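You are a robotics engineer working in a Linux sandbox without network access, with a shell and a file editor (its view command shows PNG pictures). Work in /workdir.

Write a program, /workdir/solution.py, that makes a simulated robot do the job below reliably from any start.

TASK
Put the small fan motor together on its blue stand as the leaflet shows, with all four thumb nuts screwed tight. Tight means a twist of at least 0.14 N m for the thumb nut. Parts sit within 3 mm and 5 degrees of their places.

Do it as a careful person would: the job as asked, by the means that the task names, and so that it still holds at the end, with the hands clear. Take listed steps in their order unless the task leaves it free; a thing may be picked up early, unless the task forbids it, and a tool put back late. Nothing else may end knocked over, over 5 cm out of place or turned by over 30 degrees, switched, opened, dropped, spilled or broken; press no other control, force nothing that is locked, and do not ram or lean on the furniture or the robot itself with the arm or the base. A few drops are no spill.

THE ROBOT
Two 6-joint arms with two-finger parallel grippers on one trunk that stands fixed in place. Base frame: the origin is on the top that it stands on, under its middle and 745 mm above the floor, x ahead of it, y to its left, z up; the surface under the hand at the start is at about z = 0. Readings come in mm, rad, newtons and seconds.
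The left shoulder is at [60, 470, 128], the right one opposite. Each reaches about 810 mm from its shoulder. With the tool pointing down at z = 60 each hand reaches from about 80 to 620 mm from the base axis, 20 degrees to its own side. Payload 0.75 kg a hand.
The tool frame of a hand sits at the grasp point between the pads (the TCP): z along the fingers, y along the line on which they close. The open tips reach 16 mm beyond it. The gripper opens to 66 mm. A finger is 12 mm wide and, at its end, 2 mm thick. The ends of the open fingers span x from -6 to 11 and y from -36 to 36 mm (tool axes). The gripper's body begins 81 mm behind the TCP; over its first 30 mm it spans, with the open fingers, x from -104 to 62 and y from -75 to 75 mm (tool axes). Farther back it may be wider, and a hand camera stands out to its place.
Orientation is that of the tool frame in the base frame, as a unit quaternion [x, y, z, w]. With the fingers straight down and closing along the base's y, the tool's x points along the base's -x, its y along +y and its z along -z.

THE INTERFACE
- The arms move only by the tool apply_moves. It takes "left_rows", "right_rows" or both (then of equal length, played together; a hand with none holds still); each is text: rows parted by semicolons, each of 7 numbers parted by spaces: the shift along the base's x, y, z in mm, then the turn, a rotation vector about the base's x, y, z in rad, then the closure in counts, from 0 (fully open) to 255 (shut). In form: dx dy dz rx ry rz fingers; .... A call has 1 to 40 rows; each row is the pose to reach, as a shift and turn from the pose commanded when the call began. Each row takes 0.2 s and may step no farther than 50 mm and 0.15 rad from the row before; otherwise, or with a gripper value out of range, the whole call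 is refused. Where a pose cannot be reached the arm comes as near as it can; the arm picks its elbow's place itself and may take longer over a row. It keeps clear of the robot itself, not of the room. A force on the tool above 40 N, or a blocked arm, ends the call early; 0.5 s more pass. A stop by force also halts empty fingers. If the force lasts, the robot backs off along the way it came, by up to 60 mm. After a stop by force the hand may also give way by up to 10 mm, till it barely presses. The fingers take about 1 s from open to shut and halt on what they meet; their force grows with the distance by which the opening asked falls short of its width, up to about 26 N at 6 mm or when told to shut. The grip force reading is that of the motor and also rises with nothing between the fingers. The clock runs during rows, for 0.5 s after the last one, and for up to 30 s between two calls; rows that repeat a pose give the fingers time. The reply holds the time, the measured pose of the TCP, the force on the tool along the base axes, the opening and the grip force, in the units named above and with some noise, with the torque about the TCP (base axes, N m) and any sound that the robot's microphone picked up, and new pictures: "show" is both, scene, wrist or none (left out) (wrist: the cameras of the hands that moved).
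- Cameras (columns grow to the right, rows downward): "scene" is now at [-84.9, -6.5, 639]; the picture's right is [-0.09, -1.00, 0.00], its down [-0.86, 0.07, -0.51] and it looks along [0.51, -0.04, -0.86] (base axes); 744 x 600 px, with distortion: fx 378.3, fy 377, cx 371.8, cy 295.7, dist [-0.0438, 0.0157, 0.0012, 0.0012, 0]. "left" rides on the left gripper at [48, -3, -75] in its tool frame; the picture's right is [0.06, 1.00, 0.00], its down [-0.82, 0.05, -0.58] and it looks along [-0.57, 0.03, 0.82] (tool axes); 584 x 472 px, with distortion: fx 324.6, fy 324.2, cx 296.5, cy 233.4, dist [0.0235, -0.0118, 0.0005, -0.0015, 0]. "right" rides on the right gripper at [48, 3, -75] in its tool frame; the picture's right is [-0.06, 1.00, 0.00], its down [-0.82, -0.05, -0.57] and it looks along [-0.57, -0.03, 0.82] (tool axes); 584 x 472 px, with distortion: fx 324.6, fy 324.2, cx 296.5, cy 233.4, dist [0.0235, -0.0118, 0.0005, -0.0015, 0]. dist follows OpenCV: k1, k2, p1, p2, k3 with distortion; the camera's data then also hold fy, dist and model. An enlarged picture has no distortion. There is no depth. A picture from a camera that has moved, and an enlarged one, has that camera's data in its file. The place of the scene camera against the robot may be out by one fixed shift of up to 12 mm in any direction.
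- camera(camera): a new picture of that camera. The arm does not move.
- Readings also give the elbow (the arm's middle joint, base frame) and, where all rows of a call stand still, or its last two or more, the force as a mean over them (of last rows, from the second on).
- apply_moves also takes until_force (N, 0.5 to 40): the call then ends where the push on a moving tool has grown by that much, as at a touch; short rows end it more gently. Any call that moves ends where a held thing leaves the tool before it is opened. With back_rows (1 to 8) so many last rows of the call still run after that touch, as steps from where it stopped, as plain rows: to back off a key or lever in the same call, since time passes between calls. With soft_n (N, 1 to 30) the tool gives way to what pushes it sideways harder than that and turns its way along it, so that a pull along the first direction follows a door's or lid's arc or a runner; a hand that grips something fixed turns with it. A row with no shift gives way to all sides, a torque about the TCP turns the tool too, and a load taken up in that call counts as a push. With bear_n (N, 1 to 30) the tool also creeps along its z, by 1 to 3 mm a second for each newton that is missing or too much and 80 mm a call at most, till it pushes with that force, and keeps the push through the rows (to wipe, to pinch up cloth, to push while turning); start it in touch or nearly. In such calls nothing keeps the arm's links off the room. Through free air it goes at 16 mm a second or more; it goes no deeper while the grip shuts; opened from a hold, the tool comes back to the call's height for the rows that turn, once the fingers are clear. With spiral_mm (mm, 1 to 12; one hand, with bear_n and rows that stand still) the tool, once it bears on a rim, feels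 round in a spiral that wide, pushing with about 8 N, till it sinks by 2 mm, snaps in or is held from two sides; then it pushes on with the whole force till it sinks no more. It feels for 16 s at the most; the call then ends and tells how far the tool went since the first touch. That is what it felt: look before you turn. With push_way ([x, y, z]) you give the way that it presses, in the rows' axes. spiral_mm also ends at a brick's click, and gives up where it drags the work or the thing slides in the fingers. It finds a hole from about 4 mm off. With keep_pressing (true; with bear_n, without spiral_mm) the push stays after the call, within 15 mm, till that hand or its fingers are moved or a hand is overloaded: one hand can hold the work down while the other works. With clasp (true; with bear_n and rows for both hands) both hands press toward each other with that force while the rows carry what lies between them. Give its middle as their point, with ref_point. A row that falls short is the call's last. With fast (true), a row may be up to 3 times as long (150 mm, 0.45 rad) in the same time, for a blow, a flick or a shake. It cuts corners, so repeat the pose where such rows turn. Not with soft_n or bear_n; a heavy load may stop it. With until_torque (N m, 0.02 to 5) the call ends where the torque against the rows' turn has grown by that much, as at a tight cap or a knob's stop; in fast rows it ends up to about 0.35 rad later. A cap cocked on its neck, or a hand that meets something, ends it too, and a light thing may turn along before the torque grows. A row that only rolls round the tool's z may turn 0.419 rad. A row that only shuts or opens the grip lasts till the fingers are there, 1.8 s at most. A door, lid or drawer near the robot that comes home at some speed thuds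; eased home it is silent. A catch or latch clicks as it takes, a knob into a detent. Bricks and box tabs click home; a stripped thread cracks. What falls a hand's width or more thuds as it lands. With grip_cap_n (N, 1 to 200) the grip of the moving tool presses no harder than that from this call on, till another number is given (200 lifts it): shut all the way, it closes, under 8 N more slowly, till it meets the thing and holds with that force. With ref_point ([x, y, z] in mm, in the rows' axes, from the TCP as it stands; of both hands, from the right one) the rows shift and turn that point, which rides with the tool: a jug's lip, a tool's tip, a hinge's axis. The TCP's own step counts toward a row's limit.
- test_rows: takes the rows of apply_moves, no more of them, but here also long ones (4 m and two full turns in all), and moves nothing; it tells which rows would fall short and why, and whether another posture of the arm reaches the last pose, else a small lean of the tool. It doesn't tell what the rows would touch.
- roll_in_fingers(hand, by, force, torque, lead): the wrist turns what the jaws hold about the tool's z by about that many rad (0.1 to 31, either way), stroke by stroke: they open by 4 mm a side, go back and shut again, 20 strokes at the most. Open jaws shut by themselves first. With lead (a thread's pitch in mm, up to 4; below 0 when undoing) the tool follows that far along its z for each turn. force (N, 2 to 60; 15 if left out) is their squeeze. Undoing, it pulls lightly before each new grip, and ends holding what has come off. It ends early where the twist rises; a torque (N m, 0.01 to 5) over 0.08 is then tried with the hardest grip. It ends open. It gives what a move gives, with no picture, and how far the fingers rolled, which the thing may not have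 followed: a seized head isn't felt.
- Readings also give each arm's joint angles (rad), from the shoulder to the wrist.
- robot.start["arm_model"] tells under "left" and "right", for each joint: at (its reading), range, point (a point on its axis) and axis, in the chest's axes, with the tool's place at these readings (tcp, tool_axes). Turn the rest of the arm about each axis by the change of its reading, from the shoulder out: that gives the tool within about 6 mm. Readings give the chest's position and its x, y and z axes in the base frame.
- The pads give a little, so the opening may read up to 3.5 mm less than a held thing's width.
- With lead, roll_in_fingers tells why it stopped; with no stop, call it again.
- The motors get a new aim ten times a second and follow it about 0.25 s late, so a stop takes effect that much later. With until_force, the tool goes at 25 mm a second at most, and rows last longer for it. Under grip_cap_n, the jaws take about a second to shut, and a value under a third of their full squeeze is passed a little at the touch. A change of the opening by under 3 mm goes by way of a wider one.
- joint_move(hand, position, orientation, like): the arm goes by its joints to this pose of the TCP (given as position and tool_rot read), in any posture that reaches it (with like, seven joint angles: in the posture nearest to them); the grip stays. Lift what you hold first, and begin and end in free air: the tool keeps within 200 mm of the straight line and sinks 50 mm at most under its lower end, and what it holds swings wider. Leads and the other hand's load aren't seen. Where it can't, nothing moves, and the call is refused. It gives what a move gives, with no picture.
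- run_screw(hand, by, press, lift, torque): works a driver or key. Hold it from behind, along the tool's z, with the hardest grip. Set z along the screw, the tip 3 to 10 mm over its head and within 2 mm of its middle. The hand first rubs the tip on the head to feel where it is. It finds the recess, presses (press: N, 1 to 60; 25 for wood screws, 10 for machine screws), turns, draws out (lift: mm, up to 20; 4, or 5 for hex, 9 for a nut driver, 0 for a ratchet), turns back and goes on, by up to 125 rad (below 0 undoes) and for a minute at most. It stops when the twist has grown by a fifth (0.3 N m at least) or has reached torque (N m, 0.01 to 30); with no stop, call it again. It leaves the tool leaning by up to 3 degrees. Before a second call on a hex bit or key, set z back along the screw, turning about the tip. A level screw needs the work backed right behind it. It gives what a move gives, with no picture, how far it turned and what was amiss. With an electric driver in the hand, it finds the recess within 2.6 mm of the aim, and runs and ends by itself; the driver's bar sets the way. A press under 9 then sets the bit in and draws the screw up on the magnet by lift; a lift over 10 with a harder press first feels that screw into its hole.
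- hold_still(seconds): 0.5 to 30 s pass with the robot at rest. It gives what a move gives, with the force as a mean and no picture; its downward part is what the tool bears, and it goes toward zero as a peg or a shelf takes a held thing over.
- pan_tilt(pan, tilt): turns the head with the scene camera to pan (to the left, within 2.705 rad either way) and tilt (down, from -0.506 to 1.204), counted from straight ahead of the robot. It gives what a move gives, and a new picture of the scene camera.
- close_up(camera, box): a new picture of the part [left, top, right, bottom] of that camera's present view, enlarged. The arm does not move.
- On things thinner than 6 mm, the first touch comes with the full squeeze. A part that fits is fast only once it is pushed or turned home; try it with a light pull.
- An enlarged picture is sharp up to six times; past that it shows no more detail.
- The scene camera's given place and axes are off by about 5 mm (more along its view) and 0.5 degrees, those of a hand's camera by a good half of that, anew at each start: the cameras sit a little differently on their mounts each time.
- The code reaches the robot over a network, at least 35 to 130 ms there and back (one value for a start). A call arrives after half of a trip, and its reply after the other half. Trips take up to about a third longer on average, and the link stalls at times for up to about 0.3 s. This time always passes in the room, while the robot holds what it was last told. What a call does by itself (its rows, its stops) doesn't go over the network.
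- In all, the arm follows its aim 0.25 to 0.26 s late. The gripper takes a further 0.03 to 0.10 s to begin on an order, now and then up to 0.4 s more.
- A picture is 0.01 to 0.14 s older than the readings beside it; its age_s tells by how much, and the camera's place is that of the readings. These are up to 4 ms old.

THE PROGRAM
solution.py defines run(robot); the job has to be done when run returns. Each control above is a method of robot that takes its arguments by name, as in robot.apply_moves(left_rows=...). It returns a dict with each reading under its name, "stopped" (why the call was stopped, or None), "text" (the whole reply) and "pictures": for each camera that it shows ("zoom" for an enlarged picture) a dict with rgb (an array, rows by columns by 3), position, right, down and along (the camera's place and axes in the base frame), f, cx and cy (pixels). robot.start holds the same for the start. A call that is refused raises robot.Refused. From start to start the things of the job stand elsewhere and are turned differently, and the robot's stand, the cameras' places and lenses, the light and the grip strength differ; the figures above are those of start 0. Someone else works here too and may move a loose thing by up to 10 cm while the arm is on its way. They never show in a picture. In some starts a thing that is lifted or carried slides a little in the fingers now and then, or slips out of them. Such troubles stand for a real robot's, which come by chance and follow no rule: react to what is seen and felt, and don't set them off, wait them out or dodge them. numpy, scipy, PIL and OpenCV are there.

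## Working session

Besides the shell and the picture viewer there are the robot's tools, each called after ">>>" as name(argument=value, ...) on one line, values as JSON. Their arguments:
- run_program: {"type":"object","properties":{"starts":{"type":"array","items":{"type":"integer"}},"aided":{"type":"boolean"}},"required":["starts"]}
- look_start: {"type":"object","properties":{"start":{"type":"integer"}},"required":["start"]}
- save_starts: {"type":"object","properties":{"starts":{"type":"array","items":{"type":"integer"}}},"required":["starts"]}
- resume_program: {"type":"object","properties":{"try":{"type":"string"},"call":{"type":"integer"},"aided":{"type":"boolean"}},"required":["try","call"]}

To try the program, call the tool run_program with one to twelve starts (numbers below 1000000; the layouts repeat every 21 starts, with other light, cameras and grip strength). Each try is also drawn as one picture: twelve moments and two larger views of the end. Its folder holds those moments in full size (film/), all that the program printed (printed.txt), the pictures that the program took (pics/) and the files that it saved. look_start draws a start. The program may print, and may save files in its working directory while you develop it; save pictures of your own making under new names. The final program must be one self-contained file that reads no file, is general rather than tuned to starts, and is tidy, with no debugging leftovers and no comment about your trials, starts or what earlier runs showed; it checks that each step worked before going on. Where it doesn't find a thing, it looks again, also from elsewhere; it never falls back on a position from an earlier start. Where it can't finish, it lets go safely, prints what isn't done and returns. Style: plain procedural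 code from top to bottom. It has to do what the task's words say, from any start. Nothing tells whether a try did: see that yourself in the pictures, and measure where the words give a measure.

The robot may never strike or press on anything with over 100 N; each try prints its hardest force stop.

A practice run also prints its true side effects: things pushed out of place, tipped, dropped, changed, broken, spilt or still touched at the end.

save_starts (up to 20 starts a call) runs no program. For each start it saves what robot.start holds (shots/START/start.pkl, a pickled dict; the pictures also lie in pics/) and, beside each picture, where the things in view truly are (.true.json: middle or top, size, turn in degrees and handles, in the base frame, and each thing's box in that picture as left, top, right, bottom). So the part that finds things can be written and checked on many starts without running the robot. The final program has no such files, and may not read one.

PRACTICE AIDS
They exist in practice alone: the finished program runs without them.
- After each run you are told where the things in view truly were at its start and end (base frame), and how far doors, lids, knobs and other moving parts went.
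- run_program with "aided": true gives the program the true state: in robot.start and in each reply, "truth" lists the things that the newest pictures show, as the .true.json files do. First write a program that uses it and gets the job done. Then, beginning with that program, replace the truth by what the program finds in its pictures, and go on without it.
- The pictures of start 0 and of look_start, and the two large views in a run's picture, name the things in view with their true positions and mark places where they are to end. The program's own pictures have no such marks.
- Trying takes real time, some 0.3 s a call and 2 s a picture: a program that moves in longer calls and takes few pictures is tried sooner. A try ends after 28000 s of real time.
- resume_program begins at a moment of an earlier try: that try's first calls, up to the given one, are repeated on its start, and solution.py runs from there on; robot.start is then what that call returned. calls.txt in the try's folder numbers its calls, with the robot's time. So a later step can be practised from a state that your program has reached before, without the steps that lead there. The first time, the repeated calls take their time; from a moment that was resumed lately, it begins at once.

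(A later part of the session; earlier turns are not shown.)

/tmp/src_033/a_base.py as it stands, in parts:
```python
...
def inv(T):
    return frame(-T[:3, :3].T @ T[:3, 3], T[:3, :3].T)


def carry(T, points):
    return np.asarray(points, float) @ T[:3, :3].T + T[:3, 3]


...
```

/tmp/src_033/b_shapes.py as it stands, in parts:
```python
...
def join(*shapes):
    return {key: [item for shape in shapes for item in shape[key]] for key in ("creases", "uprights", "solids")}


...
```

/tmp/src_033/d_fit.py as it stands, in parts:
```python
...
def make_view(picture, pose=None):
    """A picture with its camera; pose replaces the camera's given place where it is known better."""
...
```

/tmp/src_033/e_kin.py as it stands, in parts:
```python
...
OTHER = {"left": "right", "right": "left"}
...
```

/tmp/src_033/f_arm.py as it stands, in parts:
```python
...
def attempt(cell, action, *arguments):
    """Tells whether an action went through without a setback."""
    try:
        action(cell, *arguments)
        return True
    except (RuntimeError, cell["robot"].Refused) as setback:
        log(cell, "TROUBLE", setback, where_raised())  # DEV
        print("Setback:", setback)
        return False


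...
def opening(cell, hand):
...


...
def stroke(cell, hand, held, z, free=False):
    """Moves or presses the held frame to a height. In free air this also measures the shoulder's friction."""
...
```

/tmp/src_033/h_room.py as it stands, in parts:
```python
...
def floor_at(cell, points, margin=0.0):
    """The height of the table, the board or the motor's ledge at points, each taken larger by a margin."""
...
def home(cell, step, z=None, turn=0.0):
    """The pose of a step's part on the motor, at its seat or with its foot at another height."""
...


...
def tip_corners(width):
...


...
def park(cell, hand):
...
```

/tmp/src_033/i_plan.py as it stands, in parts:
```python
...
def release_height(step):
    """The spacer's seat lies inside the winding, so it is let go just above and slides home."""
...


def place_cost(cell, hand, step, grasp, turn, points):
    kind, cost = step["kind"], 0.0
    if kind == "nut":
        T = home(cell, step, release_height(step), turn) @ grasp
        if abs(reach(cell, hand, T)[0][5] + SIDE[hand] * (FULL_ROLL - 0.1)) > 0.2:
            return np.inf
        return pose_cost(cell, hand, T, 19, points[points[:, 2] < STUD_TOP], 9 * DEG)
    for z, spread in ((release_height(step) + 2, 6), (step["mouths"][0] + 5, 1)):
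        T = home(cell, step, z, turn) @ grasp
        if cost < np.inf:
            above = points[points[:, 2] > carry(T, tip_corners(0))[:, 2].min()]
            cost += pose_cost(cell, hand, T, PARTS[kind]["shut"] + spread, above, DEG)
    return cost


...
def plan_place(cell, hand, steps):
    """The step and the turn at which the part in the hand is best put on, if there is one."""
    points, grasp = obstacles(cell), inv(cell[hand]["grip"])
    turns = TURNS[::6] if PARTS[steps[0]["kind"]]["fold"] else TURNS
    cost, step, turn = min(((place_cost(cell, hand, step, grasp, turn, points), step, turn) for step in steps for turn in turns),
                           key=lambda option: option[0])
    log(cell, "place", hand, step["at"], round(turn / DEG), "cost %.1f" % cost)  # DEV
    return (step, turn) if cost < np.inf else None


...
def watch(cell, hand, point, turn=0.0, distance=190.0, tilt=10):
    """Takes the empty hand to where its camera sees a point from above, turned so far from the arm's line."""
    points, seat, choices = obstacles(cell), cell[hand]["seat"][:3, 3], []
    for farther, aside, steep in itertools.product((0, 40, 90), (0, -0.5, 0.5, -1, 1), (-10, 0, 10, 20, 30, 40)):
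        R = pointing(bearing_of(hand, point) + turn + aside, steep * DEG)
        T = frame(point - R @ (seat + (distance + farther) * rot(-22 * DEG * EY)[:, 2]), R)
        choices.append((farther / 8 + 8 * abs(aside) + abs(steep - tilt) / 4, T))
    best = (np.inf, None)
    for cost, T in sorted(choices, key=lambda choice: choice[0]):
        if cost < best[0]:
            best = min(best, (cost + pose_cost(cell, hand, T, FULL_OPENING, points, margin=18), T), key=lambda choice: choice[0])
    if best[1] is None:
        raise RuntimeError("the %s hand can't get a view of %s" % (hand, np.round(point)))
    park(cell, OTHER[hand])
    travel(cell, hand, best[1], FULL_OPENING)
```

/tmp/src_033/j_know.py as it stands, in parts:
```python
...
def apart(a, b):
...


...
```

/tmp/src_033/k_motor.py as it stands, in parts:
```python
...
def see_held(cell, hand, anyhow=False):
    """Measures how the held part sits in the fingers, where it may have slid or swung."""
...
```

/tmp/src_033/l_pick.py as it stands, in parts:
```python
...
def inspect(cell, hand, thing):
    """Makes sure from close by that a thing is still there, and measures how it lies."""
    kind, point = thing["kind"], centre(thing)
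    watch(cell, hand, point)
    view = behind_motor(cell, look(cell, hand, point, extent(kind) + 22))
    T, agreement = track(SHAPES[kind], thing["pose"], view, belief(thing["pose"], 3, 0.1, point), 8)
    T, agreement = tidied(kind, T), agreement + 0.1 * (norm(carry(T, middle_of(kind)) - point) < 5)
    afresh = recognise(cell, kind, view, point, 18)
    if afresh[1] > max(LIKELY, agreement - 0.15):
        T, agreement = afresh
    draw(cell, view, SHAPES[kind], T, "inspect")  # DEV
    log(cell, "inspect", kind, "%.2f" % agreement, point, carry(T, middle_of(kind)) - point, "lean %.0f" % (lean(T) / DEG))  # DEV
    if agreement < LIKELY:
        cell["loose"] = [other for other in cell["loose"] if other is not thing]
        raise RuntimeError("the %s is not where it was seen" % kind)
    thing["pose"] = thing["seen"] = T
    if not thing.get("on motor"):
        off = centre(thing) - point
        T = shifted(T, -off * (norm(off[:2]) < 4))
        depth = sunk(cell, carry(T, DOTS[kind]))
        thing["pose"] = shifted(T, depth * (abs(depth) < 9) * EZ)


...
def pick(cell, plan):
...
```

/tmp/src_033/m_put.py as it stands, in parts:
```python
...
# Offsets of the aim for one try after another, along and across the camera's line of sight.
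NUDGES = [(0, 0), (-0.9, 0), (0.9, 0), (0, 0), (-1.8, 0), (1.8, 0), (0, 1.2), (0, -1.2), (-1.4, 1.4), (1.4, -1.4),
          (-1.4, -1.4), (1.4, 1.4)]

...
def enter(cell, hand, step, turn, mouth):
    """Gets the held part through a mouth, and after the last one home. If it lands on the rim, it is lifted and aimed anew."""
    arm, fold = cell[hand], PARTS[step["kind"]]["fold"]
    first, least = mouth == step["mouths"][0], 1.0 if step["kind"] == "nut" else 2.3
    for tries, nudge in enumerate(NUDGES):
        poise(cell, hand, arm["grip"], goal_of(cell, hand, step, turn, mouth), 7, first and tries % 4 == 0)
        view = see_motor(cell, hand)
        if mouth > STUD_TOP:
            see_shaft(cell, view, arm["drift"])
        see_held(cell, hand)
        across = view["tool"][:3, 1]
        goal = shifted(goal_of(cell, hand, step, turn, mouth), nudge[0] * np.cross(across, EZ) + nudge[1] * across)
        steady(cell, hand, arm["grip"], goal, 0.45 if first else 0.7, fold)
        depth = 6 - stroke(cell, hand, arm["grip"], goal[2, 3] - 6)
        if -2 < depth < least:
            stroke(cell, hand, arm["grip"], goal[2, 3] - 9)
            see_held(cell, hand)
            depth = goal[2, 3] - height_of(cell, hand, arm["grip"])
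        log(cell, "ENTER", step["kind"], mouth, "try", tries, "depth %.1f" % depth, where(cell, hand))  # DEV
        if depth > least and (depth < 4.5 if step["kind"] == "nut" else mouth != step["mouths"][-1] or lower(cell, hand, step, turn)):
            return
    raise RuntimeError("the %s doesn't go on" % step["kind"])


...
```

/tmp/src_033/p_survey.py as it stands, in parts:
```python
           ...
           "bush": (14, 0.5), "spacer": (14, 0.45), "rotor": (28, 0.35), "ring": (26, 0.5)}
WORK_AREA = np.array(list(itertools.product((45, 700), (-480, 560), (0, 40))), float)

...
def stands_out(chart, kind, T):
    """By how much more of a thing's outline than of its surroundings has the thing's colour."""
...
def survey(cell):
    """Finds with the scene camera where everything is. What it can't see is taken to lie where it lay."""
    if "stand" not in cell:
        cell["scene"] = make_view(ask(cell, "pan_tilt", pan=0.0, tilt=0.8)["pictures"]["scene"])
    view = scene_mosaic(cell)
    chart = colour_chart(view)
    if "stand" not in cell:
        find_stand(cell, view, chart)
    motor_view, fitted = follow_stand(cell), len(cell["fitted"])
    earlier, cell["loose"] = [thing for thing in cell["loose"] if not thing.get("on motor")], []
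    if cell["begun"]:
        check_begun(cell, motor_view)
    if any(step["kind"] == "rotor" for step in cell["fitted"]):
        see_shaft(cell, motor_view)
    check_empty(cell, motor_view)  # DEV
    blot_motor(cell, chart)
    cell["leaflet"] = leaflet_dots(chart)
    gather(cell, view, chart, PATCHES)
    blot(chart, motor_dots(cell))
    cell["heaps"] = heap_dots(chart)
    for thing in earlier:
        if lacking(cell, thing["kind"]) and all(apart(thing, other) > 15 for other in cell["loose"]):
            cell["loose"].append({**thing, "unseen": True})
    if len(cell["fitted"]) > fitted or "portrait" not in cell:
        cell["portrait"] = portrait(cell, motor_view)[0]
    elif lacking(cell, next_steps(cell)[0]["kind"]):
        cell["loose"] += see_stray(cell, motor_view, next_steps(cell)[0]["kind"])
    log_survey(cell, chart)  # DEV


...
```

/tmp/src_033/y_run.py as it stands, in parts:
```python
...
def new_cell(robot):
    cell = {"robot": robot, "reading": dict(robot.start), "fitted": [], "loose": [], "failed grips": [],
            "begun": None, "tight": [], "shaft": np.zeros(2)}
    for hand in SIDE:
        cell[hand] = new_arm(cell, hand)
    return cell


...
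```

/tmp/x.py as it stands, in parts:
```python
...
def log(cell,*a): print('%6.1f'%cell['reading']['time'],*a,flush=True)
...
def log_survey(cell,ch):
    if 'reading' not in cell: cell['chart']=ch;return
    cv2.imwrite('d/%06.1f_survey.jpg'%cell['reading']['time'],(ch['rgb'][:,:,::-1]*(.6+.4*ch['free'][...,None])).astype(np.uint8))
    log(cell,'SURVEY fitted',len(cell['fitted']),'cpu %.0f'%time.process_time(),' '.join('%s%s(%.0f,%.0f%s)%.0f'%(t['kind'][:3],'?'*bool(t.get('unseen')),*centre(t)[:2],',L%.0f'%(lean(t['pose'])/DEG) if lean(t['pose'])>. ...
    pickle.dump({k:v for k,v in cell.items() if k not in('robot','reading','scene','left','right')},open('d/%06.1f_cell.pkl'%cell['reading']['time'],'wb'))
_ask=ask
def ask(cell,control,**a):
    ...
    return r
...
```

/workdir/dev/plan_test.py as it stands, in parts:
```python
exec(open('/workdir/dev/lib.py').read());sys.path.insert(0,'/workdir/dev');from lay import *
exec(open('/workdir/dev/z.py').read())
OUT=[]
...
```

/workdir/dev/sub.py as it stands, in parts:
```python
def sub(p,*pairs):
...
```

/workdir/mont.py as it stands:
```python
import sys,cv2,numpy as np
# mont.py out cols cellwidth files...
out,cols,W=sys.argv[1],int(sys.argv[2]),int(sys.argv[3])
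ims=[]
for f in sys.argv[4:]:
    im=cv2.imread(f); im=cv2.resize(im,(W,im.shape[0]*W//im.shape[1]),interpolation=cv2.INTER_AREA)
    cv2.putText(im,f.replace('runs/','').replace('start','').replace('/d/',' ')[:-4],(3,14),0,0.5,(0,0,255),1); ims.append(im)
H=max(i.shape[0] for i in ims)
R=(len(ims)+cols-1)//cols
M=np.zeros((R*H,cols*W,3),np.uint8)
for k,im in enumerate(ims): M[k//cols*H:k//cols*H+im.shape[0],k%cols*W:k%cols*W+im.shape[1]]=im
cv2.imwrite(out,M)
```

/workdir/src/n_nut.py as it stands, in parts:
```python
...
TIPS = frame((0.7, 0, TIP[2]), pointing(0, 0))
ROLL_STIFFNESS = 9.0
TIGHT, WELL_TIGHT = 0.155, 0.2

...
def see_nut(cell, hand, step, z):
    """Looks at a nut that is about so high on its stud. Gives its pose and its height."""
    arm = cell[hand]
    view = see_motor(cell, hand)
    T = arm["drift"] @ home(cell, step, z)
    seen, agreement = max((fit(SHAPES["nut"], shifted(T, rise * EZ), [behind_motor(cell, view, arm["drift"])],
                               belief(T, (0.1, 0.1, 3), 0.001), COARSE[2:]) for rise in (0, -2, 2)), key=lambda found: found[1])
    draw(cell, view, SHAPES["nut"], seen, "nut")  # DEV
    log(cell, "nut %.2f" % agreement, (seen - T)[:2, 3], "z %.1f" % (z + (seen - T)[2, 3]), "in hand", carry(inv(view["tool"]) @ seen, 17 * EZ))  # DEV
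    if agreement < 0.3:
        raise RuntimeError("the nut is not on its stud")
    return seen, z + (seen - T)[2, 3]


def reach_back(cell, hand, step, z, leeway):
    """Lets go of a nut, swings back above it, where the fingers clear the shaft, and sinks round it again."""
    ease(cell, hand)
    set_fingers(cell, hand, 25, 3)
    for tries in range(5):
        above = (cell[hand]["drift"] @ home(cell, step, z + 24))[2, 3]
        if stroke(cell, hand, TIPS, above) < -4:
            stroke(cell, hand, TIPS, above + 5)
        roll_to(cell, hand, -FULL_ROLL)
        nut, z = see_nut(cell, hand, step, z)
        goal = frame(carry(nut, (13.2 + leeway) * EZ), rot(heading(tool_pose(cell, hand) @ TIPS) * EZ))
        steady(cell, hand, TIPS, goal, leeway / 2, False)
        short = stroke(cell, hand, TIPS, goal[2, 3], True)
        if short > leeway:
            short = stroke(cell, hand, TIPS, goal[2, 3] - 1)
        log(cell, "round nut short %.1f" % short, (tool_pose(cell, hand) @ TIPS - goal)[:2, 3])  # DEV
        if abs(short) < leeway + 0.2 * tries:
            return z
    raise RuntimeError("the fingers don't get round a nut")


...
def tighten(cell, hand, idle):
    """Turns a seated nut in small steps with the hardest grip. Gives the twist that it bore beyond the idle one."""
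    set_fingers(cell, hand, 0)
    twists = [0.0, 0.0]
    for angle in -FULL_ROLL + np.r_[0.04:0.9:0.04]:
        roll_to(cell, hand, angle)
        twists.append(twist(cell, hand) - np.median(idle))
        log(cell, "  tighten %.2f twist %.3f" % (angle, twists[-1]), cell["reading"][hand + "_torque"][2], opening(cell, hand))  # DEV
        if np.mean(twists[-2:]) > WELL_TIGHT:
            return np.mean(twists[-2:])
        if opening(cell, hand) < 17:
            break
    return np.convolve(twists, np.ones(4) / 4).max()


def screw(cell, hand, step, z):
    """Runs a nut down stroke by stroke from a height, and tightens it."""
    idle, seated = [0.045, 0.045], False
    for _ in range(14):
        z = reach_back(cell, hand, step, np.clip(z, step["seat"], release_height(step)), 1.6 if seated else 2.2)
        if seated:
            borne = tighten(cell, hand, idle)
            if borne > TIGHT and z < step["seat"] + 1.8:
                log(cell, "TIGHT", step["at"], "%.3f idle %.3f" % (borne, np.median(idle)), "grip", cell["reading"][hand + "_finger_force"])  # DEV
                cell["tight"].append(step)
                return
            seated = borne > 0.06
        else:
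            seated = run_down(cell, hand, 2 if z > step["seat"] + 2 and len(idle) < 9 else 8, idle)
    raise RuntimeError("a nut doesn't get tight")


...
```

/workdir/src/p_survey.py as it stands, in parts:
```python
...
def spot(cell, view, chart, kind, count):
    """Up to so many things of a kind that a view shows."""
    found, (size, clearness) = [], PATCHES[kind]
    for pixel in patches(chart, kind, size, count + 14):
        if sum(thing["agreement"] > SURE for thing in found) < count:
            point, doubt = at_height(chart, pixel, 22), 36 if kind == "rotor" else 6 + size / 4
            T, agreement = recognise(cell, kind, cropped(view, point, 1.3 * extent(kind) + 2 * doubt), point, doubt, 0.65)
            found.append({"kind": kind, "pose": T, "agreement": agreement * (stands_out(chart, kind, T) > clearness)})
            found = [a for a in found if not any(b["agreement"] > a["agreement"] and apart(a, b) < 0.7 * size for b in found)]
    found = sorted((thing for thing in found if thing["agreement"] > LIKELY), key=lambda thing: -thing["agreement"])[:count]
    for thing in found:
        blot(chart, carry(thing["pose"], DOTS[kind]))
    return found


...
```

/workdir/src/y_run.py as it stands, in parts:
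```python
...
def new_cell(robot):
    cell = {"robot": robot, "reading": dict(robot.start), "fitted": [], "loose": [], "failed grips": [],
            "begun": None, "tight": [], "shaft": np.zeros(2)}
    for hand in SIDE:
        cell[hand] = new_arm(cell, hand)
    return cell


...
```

```bash
cd /workdir && cat > dev/short.py <<'EOF'
import glob,sys,re,numpy as np
for run in sys.argv[1:]:
  for f in sorted(glob.glob('runs/%s_*/printed.txt'%run)):
    cur=None;out=[]
    for l in open(f):
        if 'poise short' in l: q=np.array(l.split('q [')[1].strip()[:-1].split(),float);drag=l.split()[5]
        if ' place ' in l and '24.0' in l: cur={'h':l.split()[2][0],'s':[]};out.append(cur)
        if 'round nut short' in l and cur: cur['s'].append(float(l.split()[4]));cur['q']=q;cur['d']=drag
    print(f.split('/')[1][-3:],' | '.join('%s q%.1f d%s n%2d m%+.1f sd%.1f min%+.0f'%(c['h'],c['q'][2],c['d'][:3],len(c['s']),np.mean(c['s']),np.std(c['s']),min(c['s'])) for c in out if c['s']))
EOF
python3 dev/short.py 031 033
```

```text
113 l q0.9 d0.5 n 8 m-0.2 sd1.7 min-3 | l q0.7 d0.6 n11 m-1.1 sd2.6 min-7 | r q0.7 d0.7 n13 m-1.7 sd1.8 min-5 | l q0.6 d0.4 n16 m-1.8 sd2.9 min-8
114 l q1.3 d0.6 n 7 m-0.6 sd0.9 min-2 | l q1.0 d0.7 n 9 m-1.4 sd0.6 min-3 | l q1.1 d0.6 n 9 m-0.9 sd1.5 min-4 | l q0.8 d0.6 n11 m-0.4 sd1.6 min-3
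115 l q0.9 d0.7 n 8 m-0.6 sd1.6 min-4 | r q0.7 d0.7 n14 m-1.2 sd2.5 min-5 | l q0.7 d0.7 n 8 m-0.6 sd1.2 min-2 | r q0.7 d0.3 n20 m-3.6 sd2.6 min-9
116 l q1.0 d0.6 n 9 m-0.9 sd1.4 min-3 | r q0.7 d0.6 n15 m-1.2 sd2.8 min-5 | l q0.9 d0.4 n 7 m+0.2 sd1.3 min-2 | l q0.7 d0.5 n19 m-3.0 sd2.4 min-8
117 l q1.0 d0.7 n10 m-0.9 sd1.4 min-3 | r q0.7 d0.7 n10 m-0.1 sd1.6 min-3 | l q0.8 d0.6 n 8 m-0.7 sd1.4 min-3 | r q0.7 d0.5 n10 m-2.0 sd2.5 min-8
118 l q1.0 d0.7 n 9 m-1.0 sd0.9 min-3 | r q0.7 d0.5 n 9 m+0.1 sd1.6 min-3 | l q0.8 d0.6 n10 m-0.6 sd2.1 min-4 | r q0.6 d0.6 n 8 m-0.7 sd2.1 min-6
119 l q1.3 d0.5 n 8 m-0.3 sd1.2 min-3 | l q1.0 d0.5 n 9 m-0.9 sd1.6 min-4 | l q1.1 d0.5 n 7 m+0.2 sd0.8 min-1 | l q0.7 d0.5 n12 m-1.7 sd2.1 min-6
120 l q1.4 d0.8 n 7 m-0.3 sd0.9 min-2 | l q1.1 d0.7 n 7 m-0.3 sd0.9 min-2 | l q1.2 d0.6 n 7 m+0.4 sd0.3 min-0 | l q1.0 d0.7 n 9 m-0.6 sd1.5 min-3
121 l q1.4 d0.7 n 8 m-0.2 sd1.3 min-2 | l q1.1 d0.6 n 7 m-0.4 sd0.8 min-2 | l q1.2 d0.7 n 8 m+0.2 sd0.8 min-1 | l q1.0 d0.6 n10 m-0.8 sd1.6 min-4
122 l q1.3 d0.6 n13 m-0.4 sd1.5 min-3 | l q1.0 d0.6 n 7 m+0.2 sd1.2 min-2 | l q1.1 d0.6 n11 m+0.2 sd1.5 min-2 | l q0.8 d0.6 n 9 m-0.4 sd1.9 min-4
123 
124 l q1.2 d0.6 n 7 m-0.3 sd1.0 min-2 | l q1.0 d0.6 n 8 m-0.2 sd1.2 min-2 | l q1.0 d0.6 n 7 m-0.8 sd0.9 min-2 | l q0.7 d0.7 n12 m-1.8 sd1.8 min-5
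125 l q1.1 d0.7 n 8 m-0.3 sd0.8 min-2 | l q1.2 d0.5 n 9 m-0.5 sd1.2 min-2 | l q1.0 d0.7 n 8 m-0.3 sd1.9 min-5 | l q0.7 d0.5 n 9 m-1.0 sd1.3 min-3
126 r q0.7 d0.5 n11 m-1.1 sd2.1 min-5 | l q1.0 d0.7 n 9 m-0.5 sd0.9 min-2 | l q0.7 d0.5 n10 m-0.9 sd1.4 min-3 | r q0.7 d0.5 n21 m-3.0 sd3.1 min-10
127 l q1.1 d0.6 n 9 m-0.2 sd1.3 min-3 | l q1.2 d0.5 n 7 m+0.5 sd0.8 min-1 | l q1.0 d0.7 n 9 m-0.4 sd1.4 min-3 | l q0.7 d0.7 n 7 m-0.6 sd1.4 min-2
128 l q1.0 d0.6 n 8 m+0.1 sd1.5 min-2 | r q0.7 d0.6 n12 m-2.1 sd1.7 min-5 | l q0.7 d0.6 n 9 m-1.1 sd0.9 min-3 | r q0.7 d0.6 n13 m-2.0 sd1.8 min-5
129 l q1.0 d0.6 n 7 m-0.7 sd1.3 min-2 | r q0.7 d0.6 n 8 m-0.4 sd1.3 min-3 | l q0.9 d0.7 n13 m-1.6 sd1.8 min-4 | r q0.6 d0.5 n11 m-1.8 sd2.5 min-6
130 l q1.3 d0.6 n 8 m-0.5 sd1.0 min-3 | l q1.1 d0.7 n 7 m-0.3 sd0.6 min-2 | l q1.1 d0.6 n 7 m-0.1 sd1.2 min-2 | l q0.8 d0.6 n13 m-1.7 sd1.9 min-5
131 l q1.3 d0.6 n 7 m-0.1 sd1.1 min-2 | l q1.1 d0.6 n11 m-0.3 sd1.4 min-3 | l q1.1 d0.6 n10 m-0.3 sd1.1 min-2 | l q0.8 d0.6 n 8 m-0.7 sd1.6 min-3
132 l q1.0 d0.8 n11 m-1.1 sd1.5 min-3 | r q0.7 d0.8 n11 m-1.6 sd1.8 min-5 | l q0.8 d0.7 n10 m-1.0 sd2.0 min-4 | r q0.7 d0.5 n19 m-2.5 sd2.5 min-7
133 r q0.7 d0.7 n15 m-2.5 sd1.8 min-7 | l q1.0 d0.7 n10 m-1.3 sd2.0 min-5 | l q0.7 d0.6 n13 m-2.0 sd2.1 min-6 | r q0.7 d0.8 n11 m-2.1 sd2.1 min-6
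135 l q1.3 d0.7 n 7 m-0.1 sd0.7 min-1 | l q1.0 d0.7 n 7 m-0.1 sd0.8 min-2 | l q1.1 d0.6 n 7 m-0.6 sd1.2 min-2 | l q0.8 d0.7 n 7 m-0.6 sd1.1 min-2
142 l q1.4 d0.6 n 8 m+0.3 sd1.1 min-2 | l q1.0 d0.6 n 9 m+0.4 sd1.2 min-2 | l q1.2 d0.6 n10 m-1.1 sd1.7 min-4 | l q1.2 d0.7 n 7 m-0.1 sd0.8 min-1
144 l q1.0 d0.6 n 9 m-0.3 sd1.8 min-4 | r q0.7 d0.6 n 8 m-0.1 sd1.6 min-3 | l q0.8 d0.6 n10 m-1.4 sd1.5 min-4 | r q0.6 d0.6 n12 m-1.8 sd2.9 min-7
```

```bash
cd /workdir && ls runs/033_start130/d | grep -E "^1213|^1240" ; ls runs/033_start126/d | grep -E "^1564|^1690|^168"; ls runs/033_start128/d | grep -E "^1419|^1432|^1172"; python3 mont.py view/a.jpg 3 520 runs/033_start130/d/1213.8_nut.jpg runs/033_start126/d/1564.9_inspect.jpg runs/033_start128/d/1419.5_inspect.jpg runs/033_start128/d/1432.3_inspect.jpg runs/033_start128/d/1172.9_lying.jpg runs/033_start127/d/0590.0_lying.jpg; W=330 ./lg 033 128 1165 1450 "travel|motor|lying|held|run |steady|poise|nut |round|tighten|STAND|shaft"; W=330 ./lg 033 126 1550 1705 "travel|motor|run |steady|poise|nut |round|tighten|STAND|shaft|lying"
```

```text
1213.8_motor.jpg
1213.8_motor.pkl
1213.8_nut.jpg
1213.8_nut.pkl
1240.0_motor.jpg
1240.0_motor.pkl
1240.0_nut.jpg
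1240.0_nut.pkl
1564.9_inspect.jpg
1564.9_inspect.pkl
1686.6_lying.jpg
1686.6_lying.pkl
1172.9_lying.jpg
1172.9_lying.pkl
1419.5_inspect.jpg
1419.5_inspect.pkl
1432.3_inspect.jpg
1432.3_inspect.pkl
1169.7 inspect nut 0.66 [258.1 -10.5 18.4] [-0.6 0.9 1.7] lean 0
1169.7 PLAN nut {'hand': 'left', 'tilt': 20, 'width': 38, 'way': 'relay'} turn 345 cost 40
1172.9 TROUBLE the nut has moved work>do_step>pick>reach_round>see_lying
1179.0 SURVEY fitted 11 cpu 138 hol(427,-112)56 nut(240,75)75 nut?(258,-10)76 lacking []
1189.6 inspect nut 0.68 [239.7 75.2 18.3] [-0.2 1.3 1.8] lean 0
1189.6 PLAN nut {'hand': 'left', 'tilt': 0, 'width': 38, 'way': 'direct'} turn 195 cost 7
1204.6 at grasp [0.2 -0.5 0.3] depth -0.3
1206.2 shut 18.9 32.9
1207.8 place left (24.0, 24.0) 270 cost 6.4
1238.2 ENTER nut 118 try 0 depth 2.6 [24.1 23.3 115.4] [0.1 -0.1] F [-5.0, 6.2, 2.0]
1399.3 TIGHT (24.0, 24.0) 0.208 idle 0.045 grip 33.2
1408.7 CHECK nut 0.67 [-0. -0. -0.2] lean 0.3 lacking 2
1408.7 SURVEY fitted 12 cpu 155 hol(427,-111)56 nut?(258,-10)76 lacking []
1419.5 inspect nut 0.12 [258.1 -10.5 18.5] [0.9 0.1 0.3] lean 0
1419.5 TROUBLE the nut is not where it was seen work>do_step>inspect
1424.5 SURVEY fitted 12 cpu 160 hol(427,-111)55 nut(406,532,L71)42 lacking []
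1432.3 inspect nut 0.17 [405.6 531.5 8.7] [3.1 -5.8 1.2] lean 73
1432.3 TROUBLE the nut is not where it was seen work>do_step>inspect
1435.5 STRAY nut 0.00 [-341.7 -25.8 2. ] lean 0
1435.5 SURVEY fitted 12 cpu 164 hol(428,-113)55 lacking ['nut']
1443.9 SURVEY fitted 12 cpu 164 hol(428,-113)55 nut(434,32)70 lacking []
1446.3 inspect nut 0.78 [434.3 32.3 21.5] [-0.6 0.4 1.7] lean 0
1446.3 PLAN nut {'hand': 'left', 'tilt': 20, 'width': 38, 'way': 'relay'} turn 240 cost 95
1555.1 CHECK nut 0.67 [-0. -0. -0.2] lean 0.2 lacking 2
1555.1 SURVEY fitted 12 cpu 156 hol(437,-122)61 nut?(422,523,L72)42 lacking []
1564.9 inspect nut 0.16 [421.5 522.7 8.7] [-0.3 -6.3 -1.2] lean 70
1564.9 TROUBLE the nut is not where it was seen work>do_step>inspect
1568.6 STRAY nut 0.00 [-351.5 -21.1 2. ] lean 0
1568.6 SURVEY fitted 12 cpu 161 hol(437,-122)62 lacking ['nut']
1579.5 SURVEY fitted 12 cpu 161 hol(437,-122)62 nut(434,38,L92)77 lacking []
1582.8 inspect nut 0.81 [434.2 38.3 21.1] [1.3 0.5 1.8] lean 91
1582.8 PLAN nut {'hand': 'left', 'tilt': 50, 'width': 27.8, 'way': 'relay'} turn 15 cost 110
1616.0 at grasp [0.2 -1.1 -0.4] depth 0.2
1617.5 shut 19.1 21.1
1619.2 held nut w 19.1 0.62 0.61 0.56 0.56 [0.1 -0.2 -0.1] [0. -0. -0.]
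1619.2 relay left -> ('right', 0) at [178. 30. 0.] tilt 50 cost 7.9
1629.4 held nut w 19.1 0.62 0.61 0.57 0.39 [0. -0. -0.] [0. -0. -0.]
1637.3 set down 4 -0.3016954068460578
1646.8 SURVEY fitted 12 cpu 168 hol(437,-122)60 nut(180,32)72 lacking []
1656.1 inspect nut 0.82 [180.3 32.3 9.4] [-0.6 -2.1 3. ] lean 0
1656.1 PLAN nut {'hand': 'right', 'tilt': 0, 'width': 38, 'way': 'direct'} turn 75 cost 53
1675.2 at grasp [-0.3 0. -1.6] depth 1.6
1686.6 at grasp [1.2 -0.4 -1.2] depth 1.2
1688.3 shut 18.6 20.2
1690.0 TROUBLE the nut is not properly in the fingers work>do_step>pick>see_held
1700.8 SURVEY fitted 12 cpu 172 hol(436,-122)57 nut(183,32)72 lacking []
```

View /workdir/view/a.jpg

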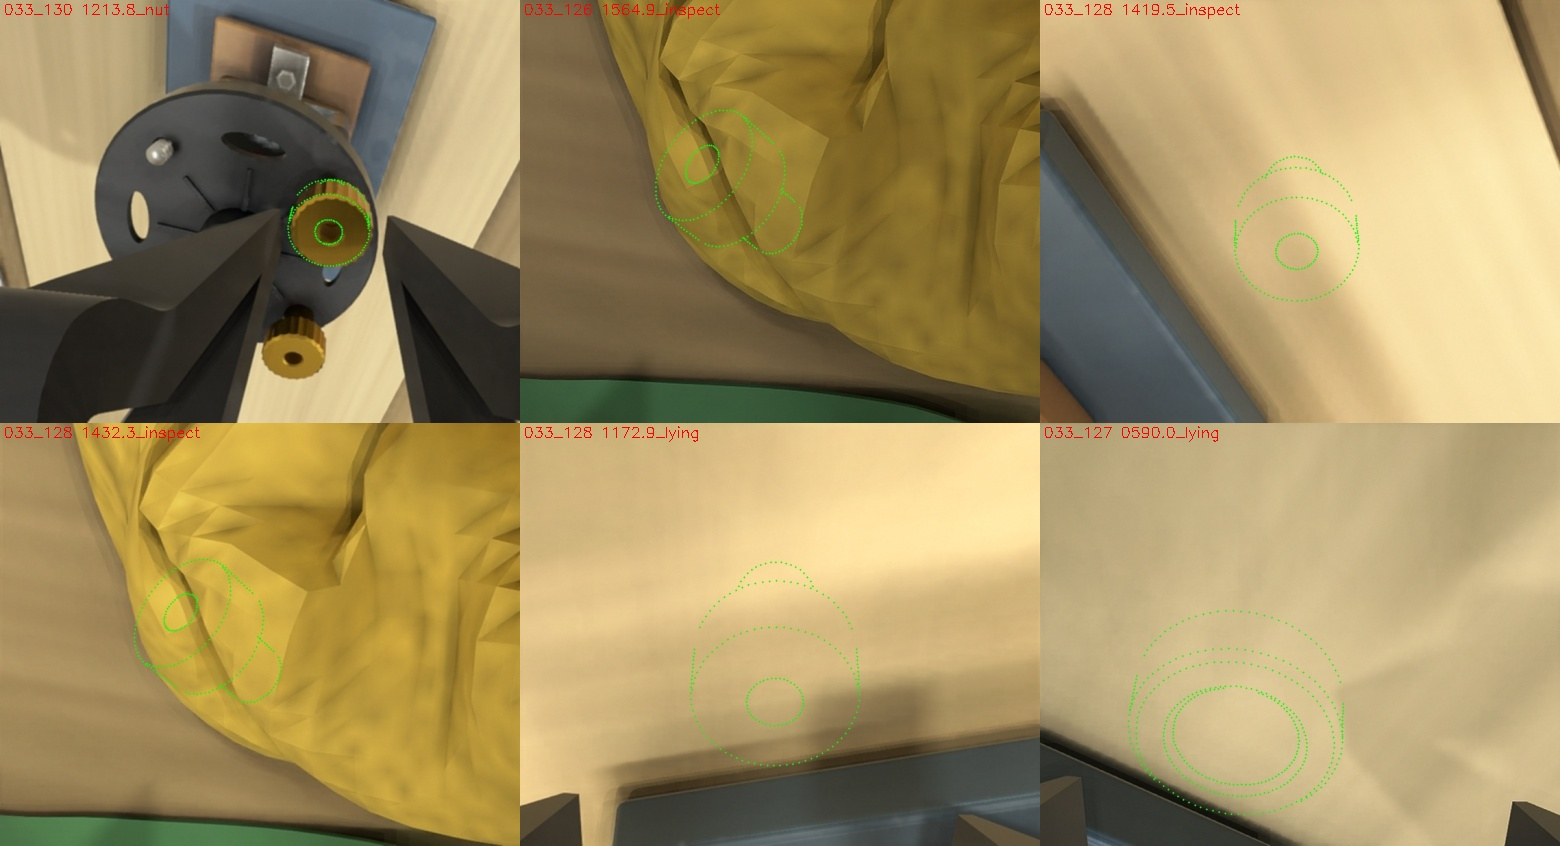

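```bash
cd /workdir && cat dev/sub.py
python3 - <<'EOF'
import sys;sys.path.insert(0,'dev')
from sub import sub
sub('src/n_nut.py','''    if agreement < 0.3:
        raise RuntimeError("the nut is not on its stud")''','''    if agreement < 0.22:
        raise RuntimeError("the nut is not on its stud")''',
'''        short = stroke(cell, hand, TIPS, goal[2, 3], True)
''','''        short = stroke(cell, hand, TIPS, goal[2, 3])
        cell[hand]["bias"][1] += np.clip(short, -6, 2) / 1100
''',
'''        if opening(cell, hand) < 17:''','''        if opening(cell, hand) < 18.05:''',
'''    idle, seated = [0.045, 0.045], False''','''    idle, seated = [0.045, 0.045], z < step["seat"] + 0.6''',
'TIGHT, WELL_TIGHT = 0.155, 0.2','TIGHT, WELL_TIGHT = 0.16, 0.2')
sub('src/m_put.py','''NUDGES = [(0, 0), (-0.9, 0), (0.9, 0), (0, 0), (-1.8, 0), (1.8, 0), (0, 1.2), (0, -1.2), (-1.4, 1.4), (1.4, -1.4),
          (-1.4, -1.4), (1.4, 1.4)]''','''NUDGES = [(-0.3, 0), (-1, 0), (-1.8, 0), (0.6, 0), (-1, 0), (0, 0), (-0.5, 1.2), (-0.5, -1.2), (1.5, 0), (-2.5, 0),
          (-1.6, -1.4), (-1.6, 1.4)]''',
'''        see_held(cell, hand)
        across =''','''        see_held(cell, hand)
        if sits_too_deep(cell, step, inv(arm["grip"])):
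            raise RuntimeError("the %s has slid up the fingers" % step["kind"])
        across =''')
sub('src/i_plan.py','''def place_cost(cell''','''def sits_too_deep(cell, step, grasp):
    """Tells whether the finger tips would land on the motor before the part is down."""
    tips = carry(home(cell, step, release_height(step)) @ grasp, tip_corners(0))
    return (floor_at(cell, tips) - tips[:, 2]).max() > min(5, step["mouths"][-1] - step["seat"] - 3.3)


def place_cost(cell''','''    return (step, turn) if cost < np.inf else None''','''    return (step, turn) if cost < np.inf and not sits_too_deep(cell, step, grasp) else None''')
sub('src/l_pick.py','''        cell["loose"] = [other for other in cell["loose"] if other is not thing]
''','''        cell["loose"] = [other for other in cell["loose"] if other is not thing]
        cell["mistakes"].append(thing)
''')
sub('src/p_survey.py','''            found.append({"kind": kind, "pose": T, "agreement": agreement * (stands_out(chart, kind, T) > clearness)})
''','''            thing = {"kind": kind, "pose": T}
            agreement -= 0.06 * sum(other["kind"] == kind and apart(thing, other) < 30 for other in cell["mistakes"])
            found.append({**thing, "agreement": agreement * (stands_out(chart, kind, T) > clearness)})
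''')
sub('src/y_run.py','''"failed grips": [],
            "begun": None,''','''"failed grips": [],
            "mistakes": [], "begun": None,''','''    park(cell, OTHER[hand])
    pick(cell, plan)''','''    cell["loose"].sort(key=lambda other: other is thing)
    park(cell, OTHER[hand])
    pick(cell, plan)''')
sub('src/f_arm.py','''    except (RuntimeError, cell["robot"].Refused) as setback:''','''    except (RuntimeError, ValueError, cv2.error, cell["robot"].Refused) as setback:''')
EOF
for f in runs/02[2-9]*/printed.txt runs/03[013]*/printed.txt; do awk -v f=${f:5:13} '/PLAN/{k=$3} /TROUBLE/ && /left the tool|not properly|slipped|lost/{printf "%s %s %s row%s %s\n", f,$1,k,$6,$NF}' $f | sed 's/work>do_step>//; s/>follow>play>heed_stop//'; done
```

```text
def sub(p,*pairs):
    s=open(p).read()
    for a,b in zip(pairs[::2],pairs[1::2]):
        assert s.count(a)==1,(p,a,s.count(a))
        s=s.replace(a,b)
    open(p,'w').write(s)
024_start3/pr 1119.7 nut row8 do_step>put_on>travel
025_start5/pr 92.1 bush row1 do_step>put_on>enter>poise>relax>play>heed_stop
025_start6/pr 103.3 bush rownot do_step>put_on>enter>see_held
025_start6/pr 104.4 bush row1 free_hands>let_go>ease>play>heed_stop
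025_start7/pr 716.8 nut row13 do_step>put_on>travel
025_start7/pr 1271.6 nut rownot do_step>pick>see_held
025_start7/pr 1272.3 nut row1 free_hands>let_go>ease>play>heed_stop
025_start7/pr 1308.2 nut row11 do_step>put_on>travel
031_start117/ 816.9 nut row26 put_on>travel
033_start125/ 426.9 bell row1 set_down>travel
033_start125/ 719.1 nut row9 put_on>travel
033_start126/ 102.1 bush row11 put_on>travel
033_start126/ 1690.0 nut rownot pick>see_held
033_start129/ 169.9 ring row13 put_on>travel
033_start129/ 1192.6 nut row12 set_down>travel
033_start131/ 1169.2 nut row1 put_on>screw>tighten>roll_to>play>heed_stop
033_start131/ 1215.0 nut row2 resume_nut>screw>run_down>roll_to>play>heed_stop
033_start135/ 1130.4 nut rownot pick>see_held
```

```bash
cd /workdir && python3 - <<'EOF'
import sys;sys.path.insert(0,'dev')
from sub import sub
sub('src/p_survey.py','''        cell["scene"] = make_view(ask(cell, "pan_tilt", pan=0.0, tilt=0.8)["pictures"]["scene"])
''','''        pan, tilt = next(cell["head poses"])
        cell["scene"] = make_view(ask(cell, "pan_tilt", pan=pan, tilt=tilt)["pictures"]["scene"])
''','''WORK_AREA = np.array''','''HEAD_POSES = ((0.0, 0.8), (0.0, 1.0), (0.3, 0.85), (-0.3, 0.85))
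WORK_AREA = np.array''')
sub('src/y_run.py','''"tight": [], "shaft": np.zeros(2)}''','''"tight": [], "shaft": np.zeros(2), "head poses": itertools.cycle(HEAD_POSES)}''')
sub('dev/z.py',"not in('robot','reading',","not in('robot','head poses','reading',")
EOF
cat > dev/x4.py <<'EOF'

# stress test: the program itself opens the fingers during a carry, once for some steps
import random
DONE={};_play=play;RNG=[]
def play(cell,hand,aims,width=None):
    names=[f.name for f in traceback.extract_stack()];n=len(cell['fitted'])
    if not RNG: RNG.append(random.Random(int(cell['robot'].start['pictures']['scene']['rgb'].sum())))
    R=RNG[0]
    if cell[hand]['holds'] and 'put_on' in names:
        if n not in DONE: DONE[n]=R.choice(['travel','travel','travel','relax',None,None,None,None])
        if DONE[n] in names:
            k=R.randrange(len(aims)//3,len(aims));log(cell,'TROUBLE INJECT',cell[hand]['holds'],DONE[n],k,len(aims));DONE[n]=None
            _play(cell,hand,aims[:k]);w=opening(cell,hand)
            _play(cell,hand,(list(aims[k:])+[aims[-1]]*2)[:2],w+12);_play(cell,hand,[cell[hand]['aim']]*2);_play(cell,hand,[cell[hand]['aim']]*2,0)
            cell[hand]['aim unsure']=True
            raise RuntimeError('dropped')
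    _play(cell,hand,aims,width)
EOF
(cat dev/z.py; echo; cat dev/x4.py) > /tmp/x.py; python3 build.py /tmp/x.py MAXT=22 STOP=11
```

```text
(no output)
```

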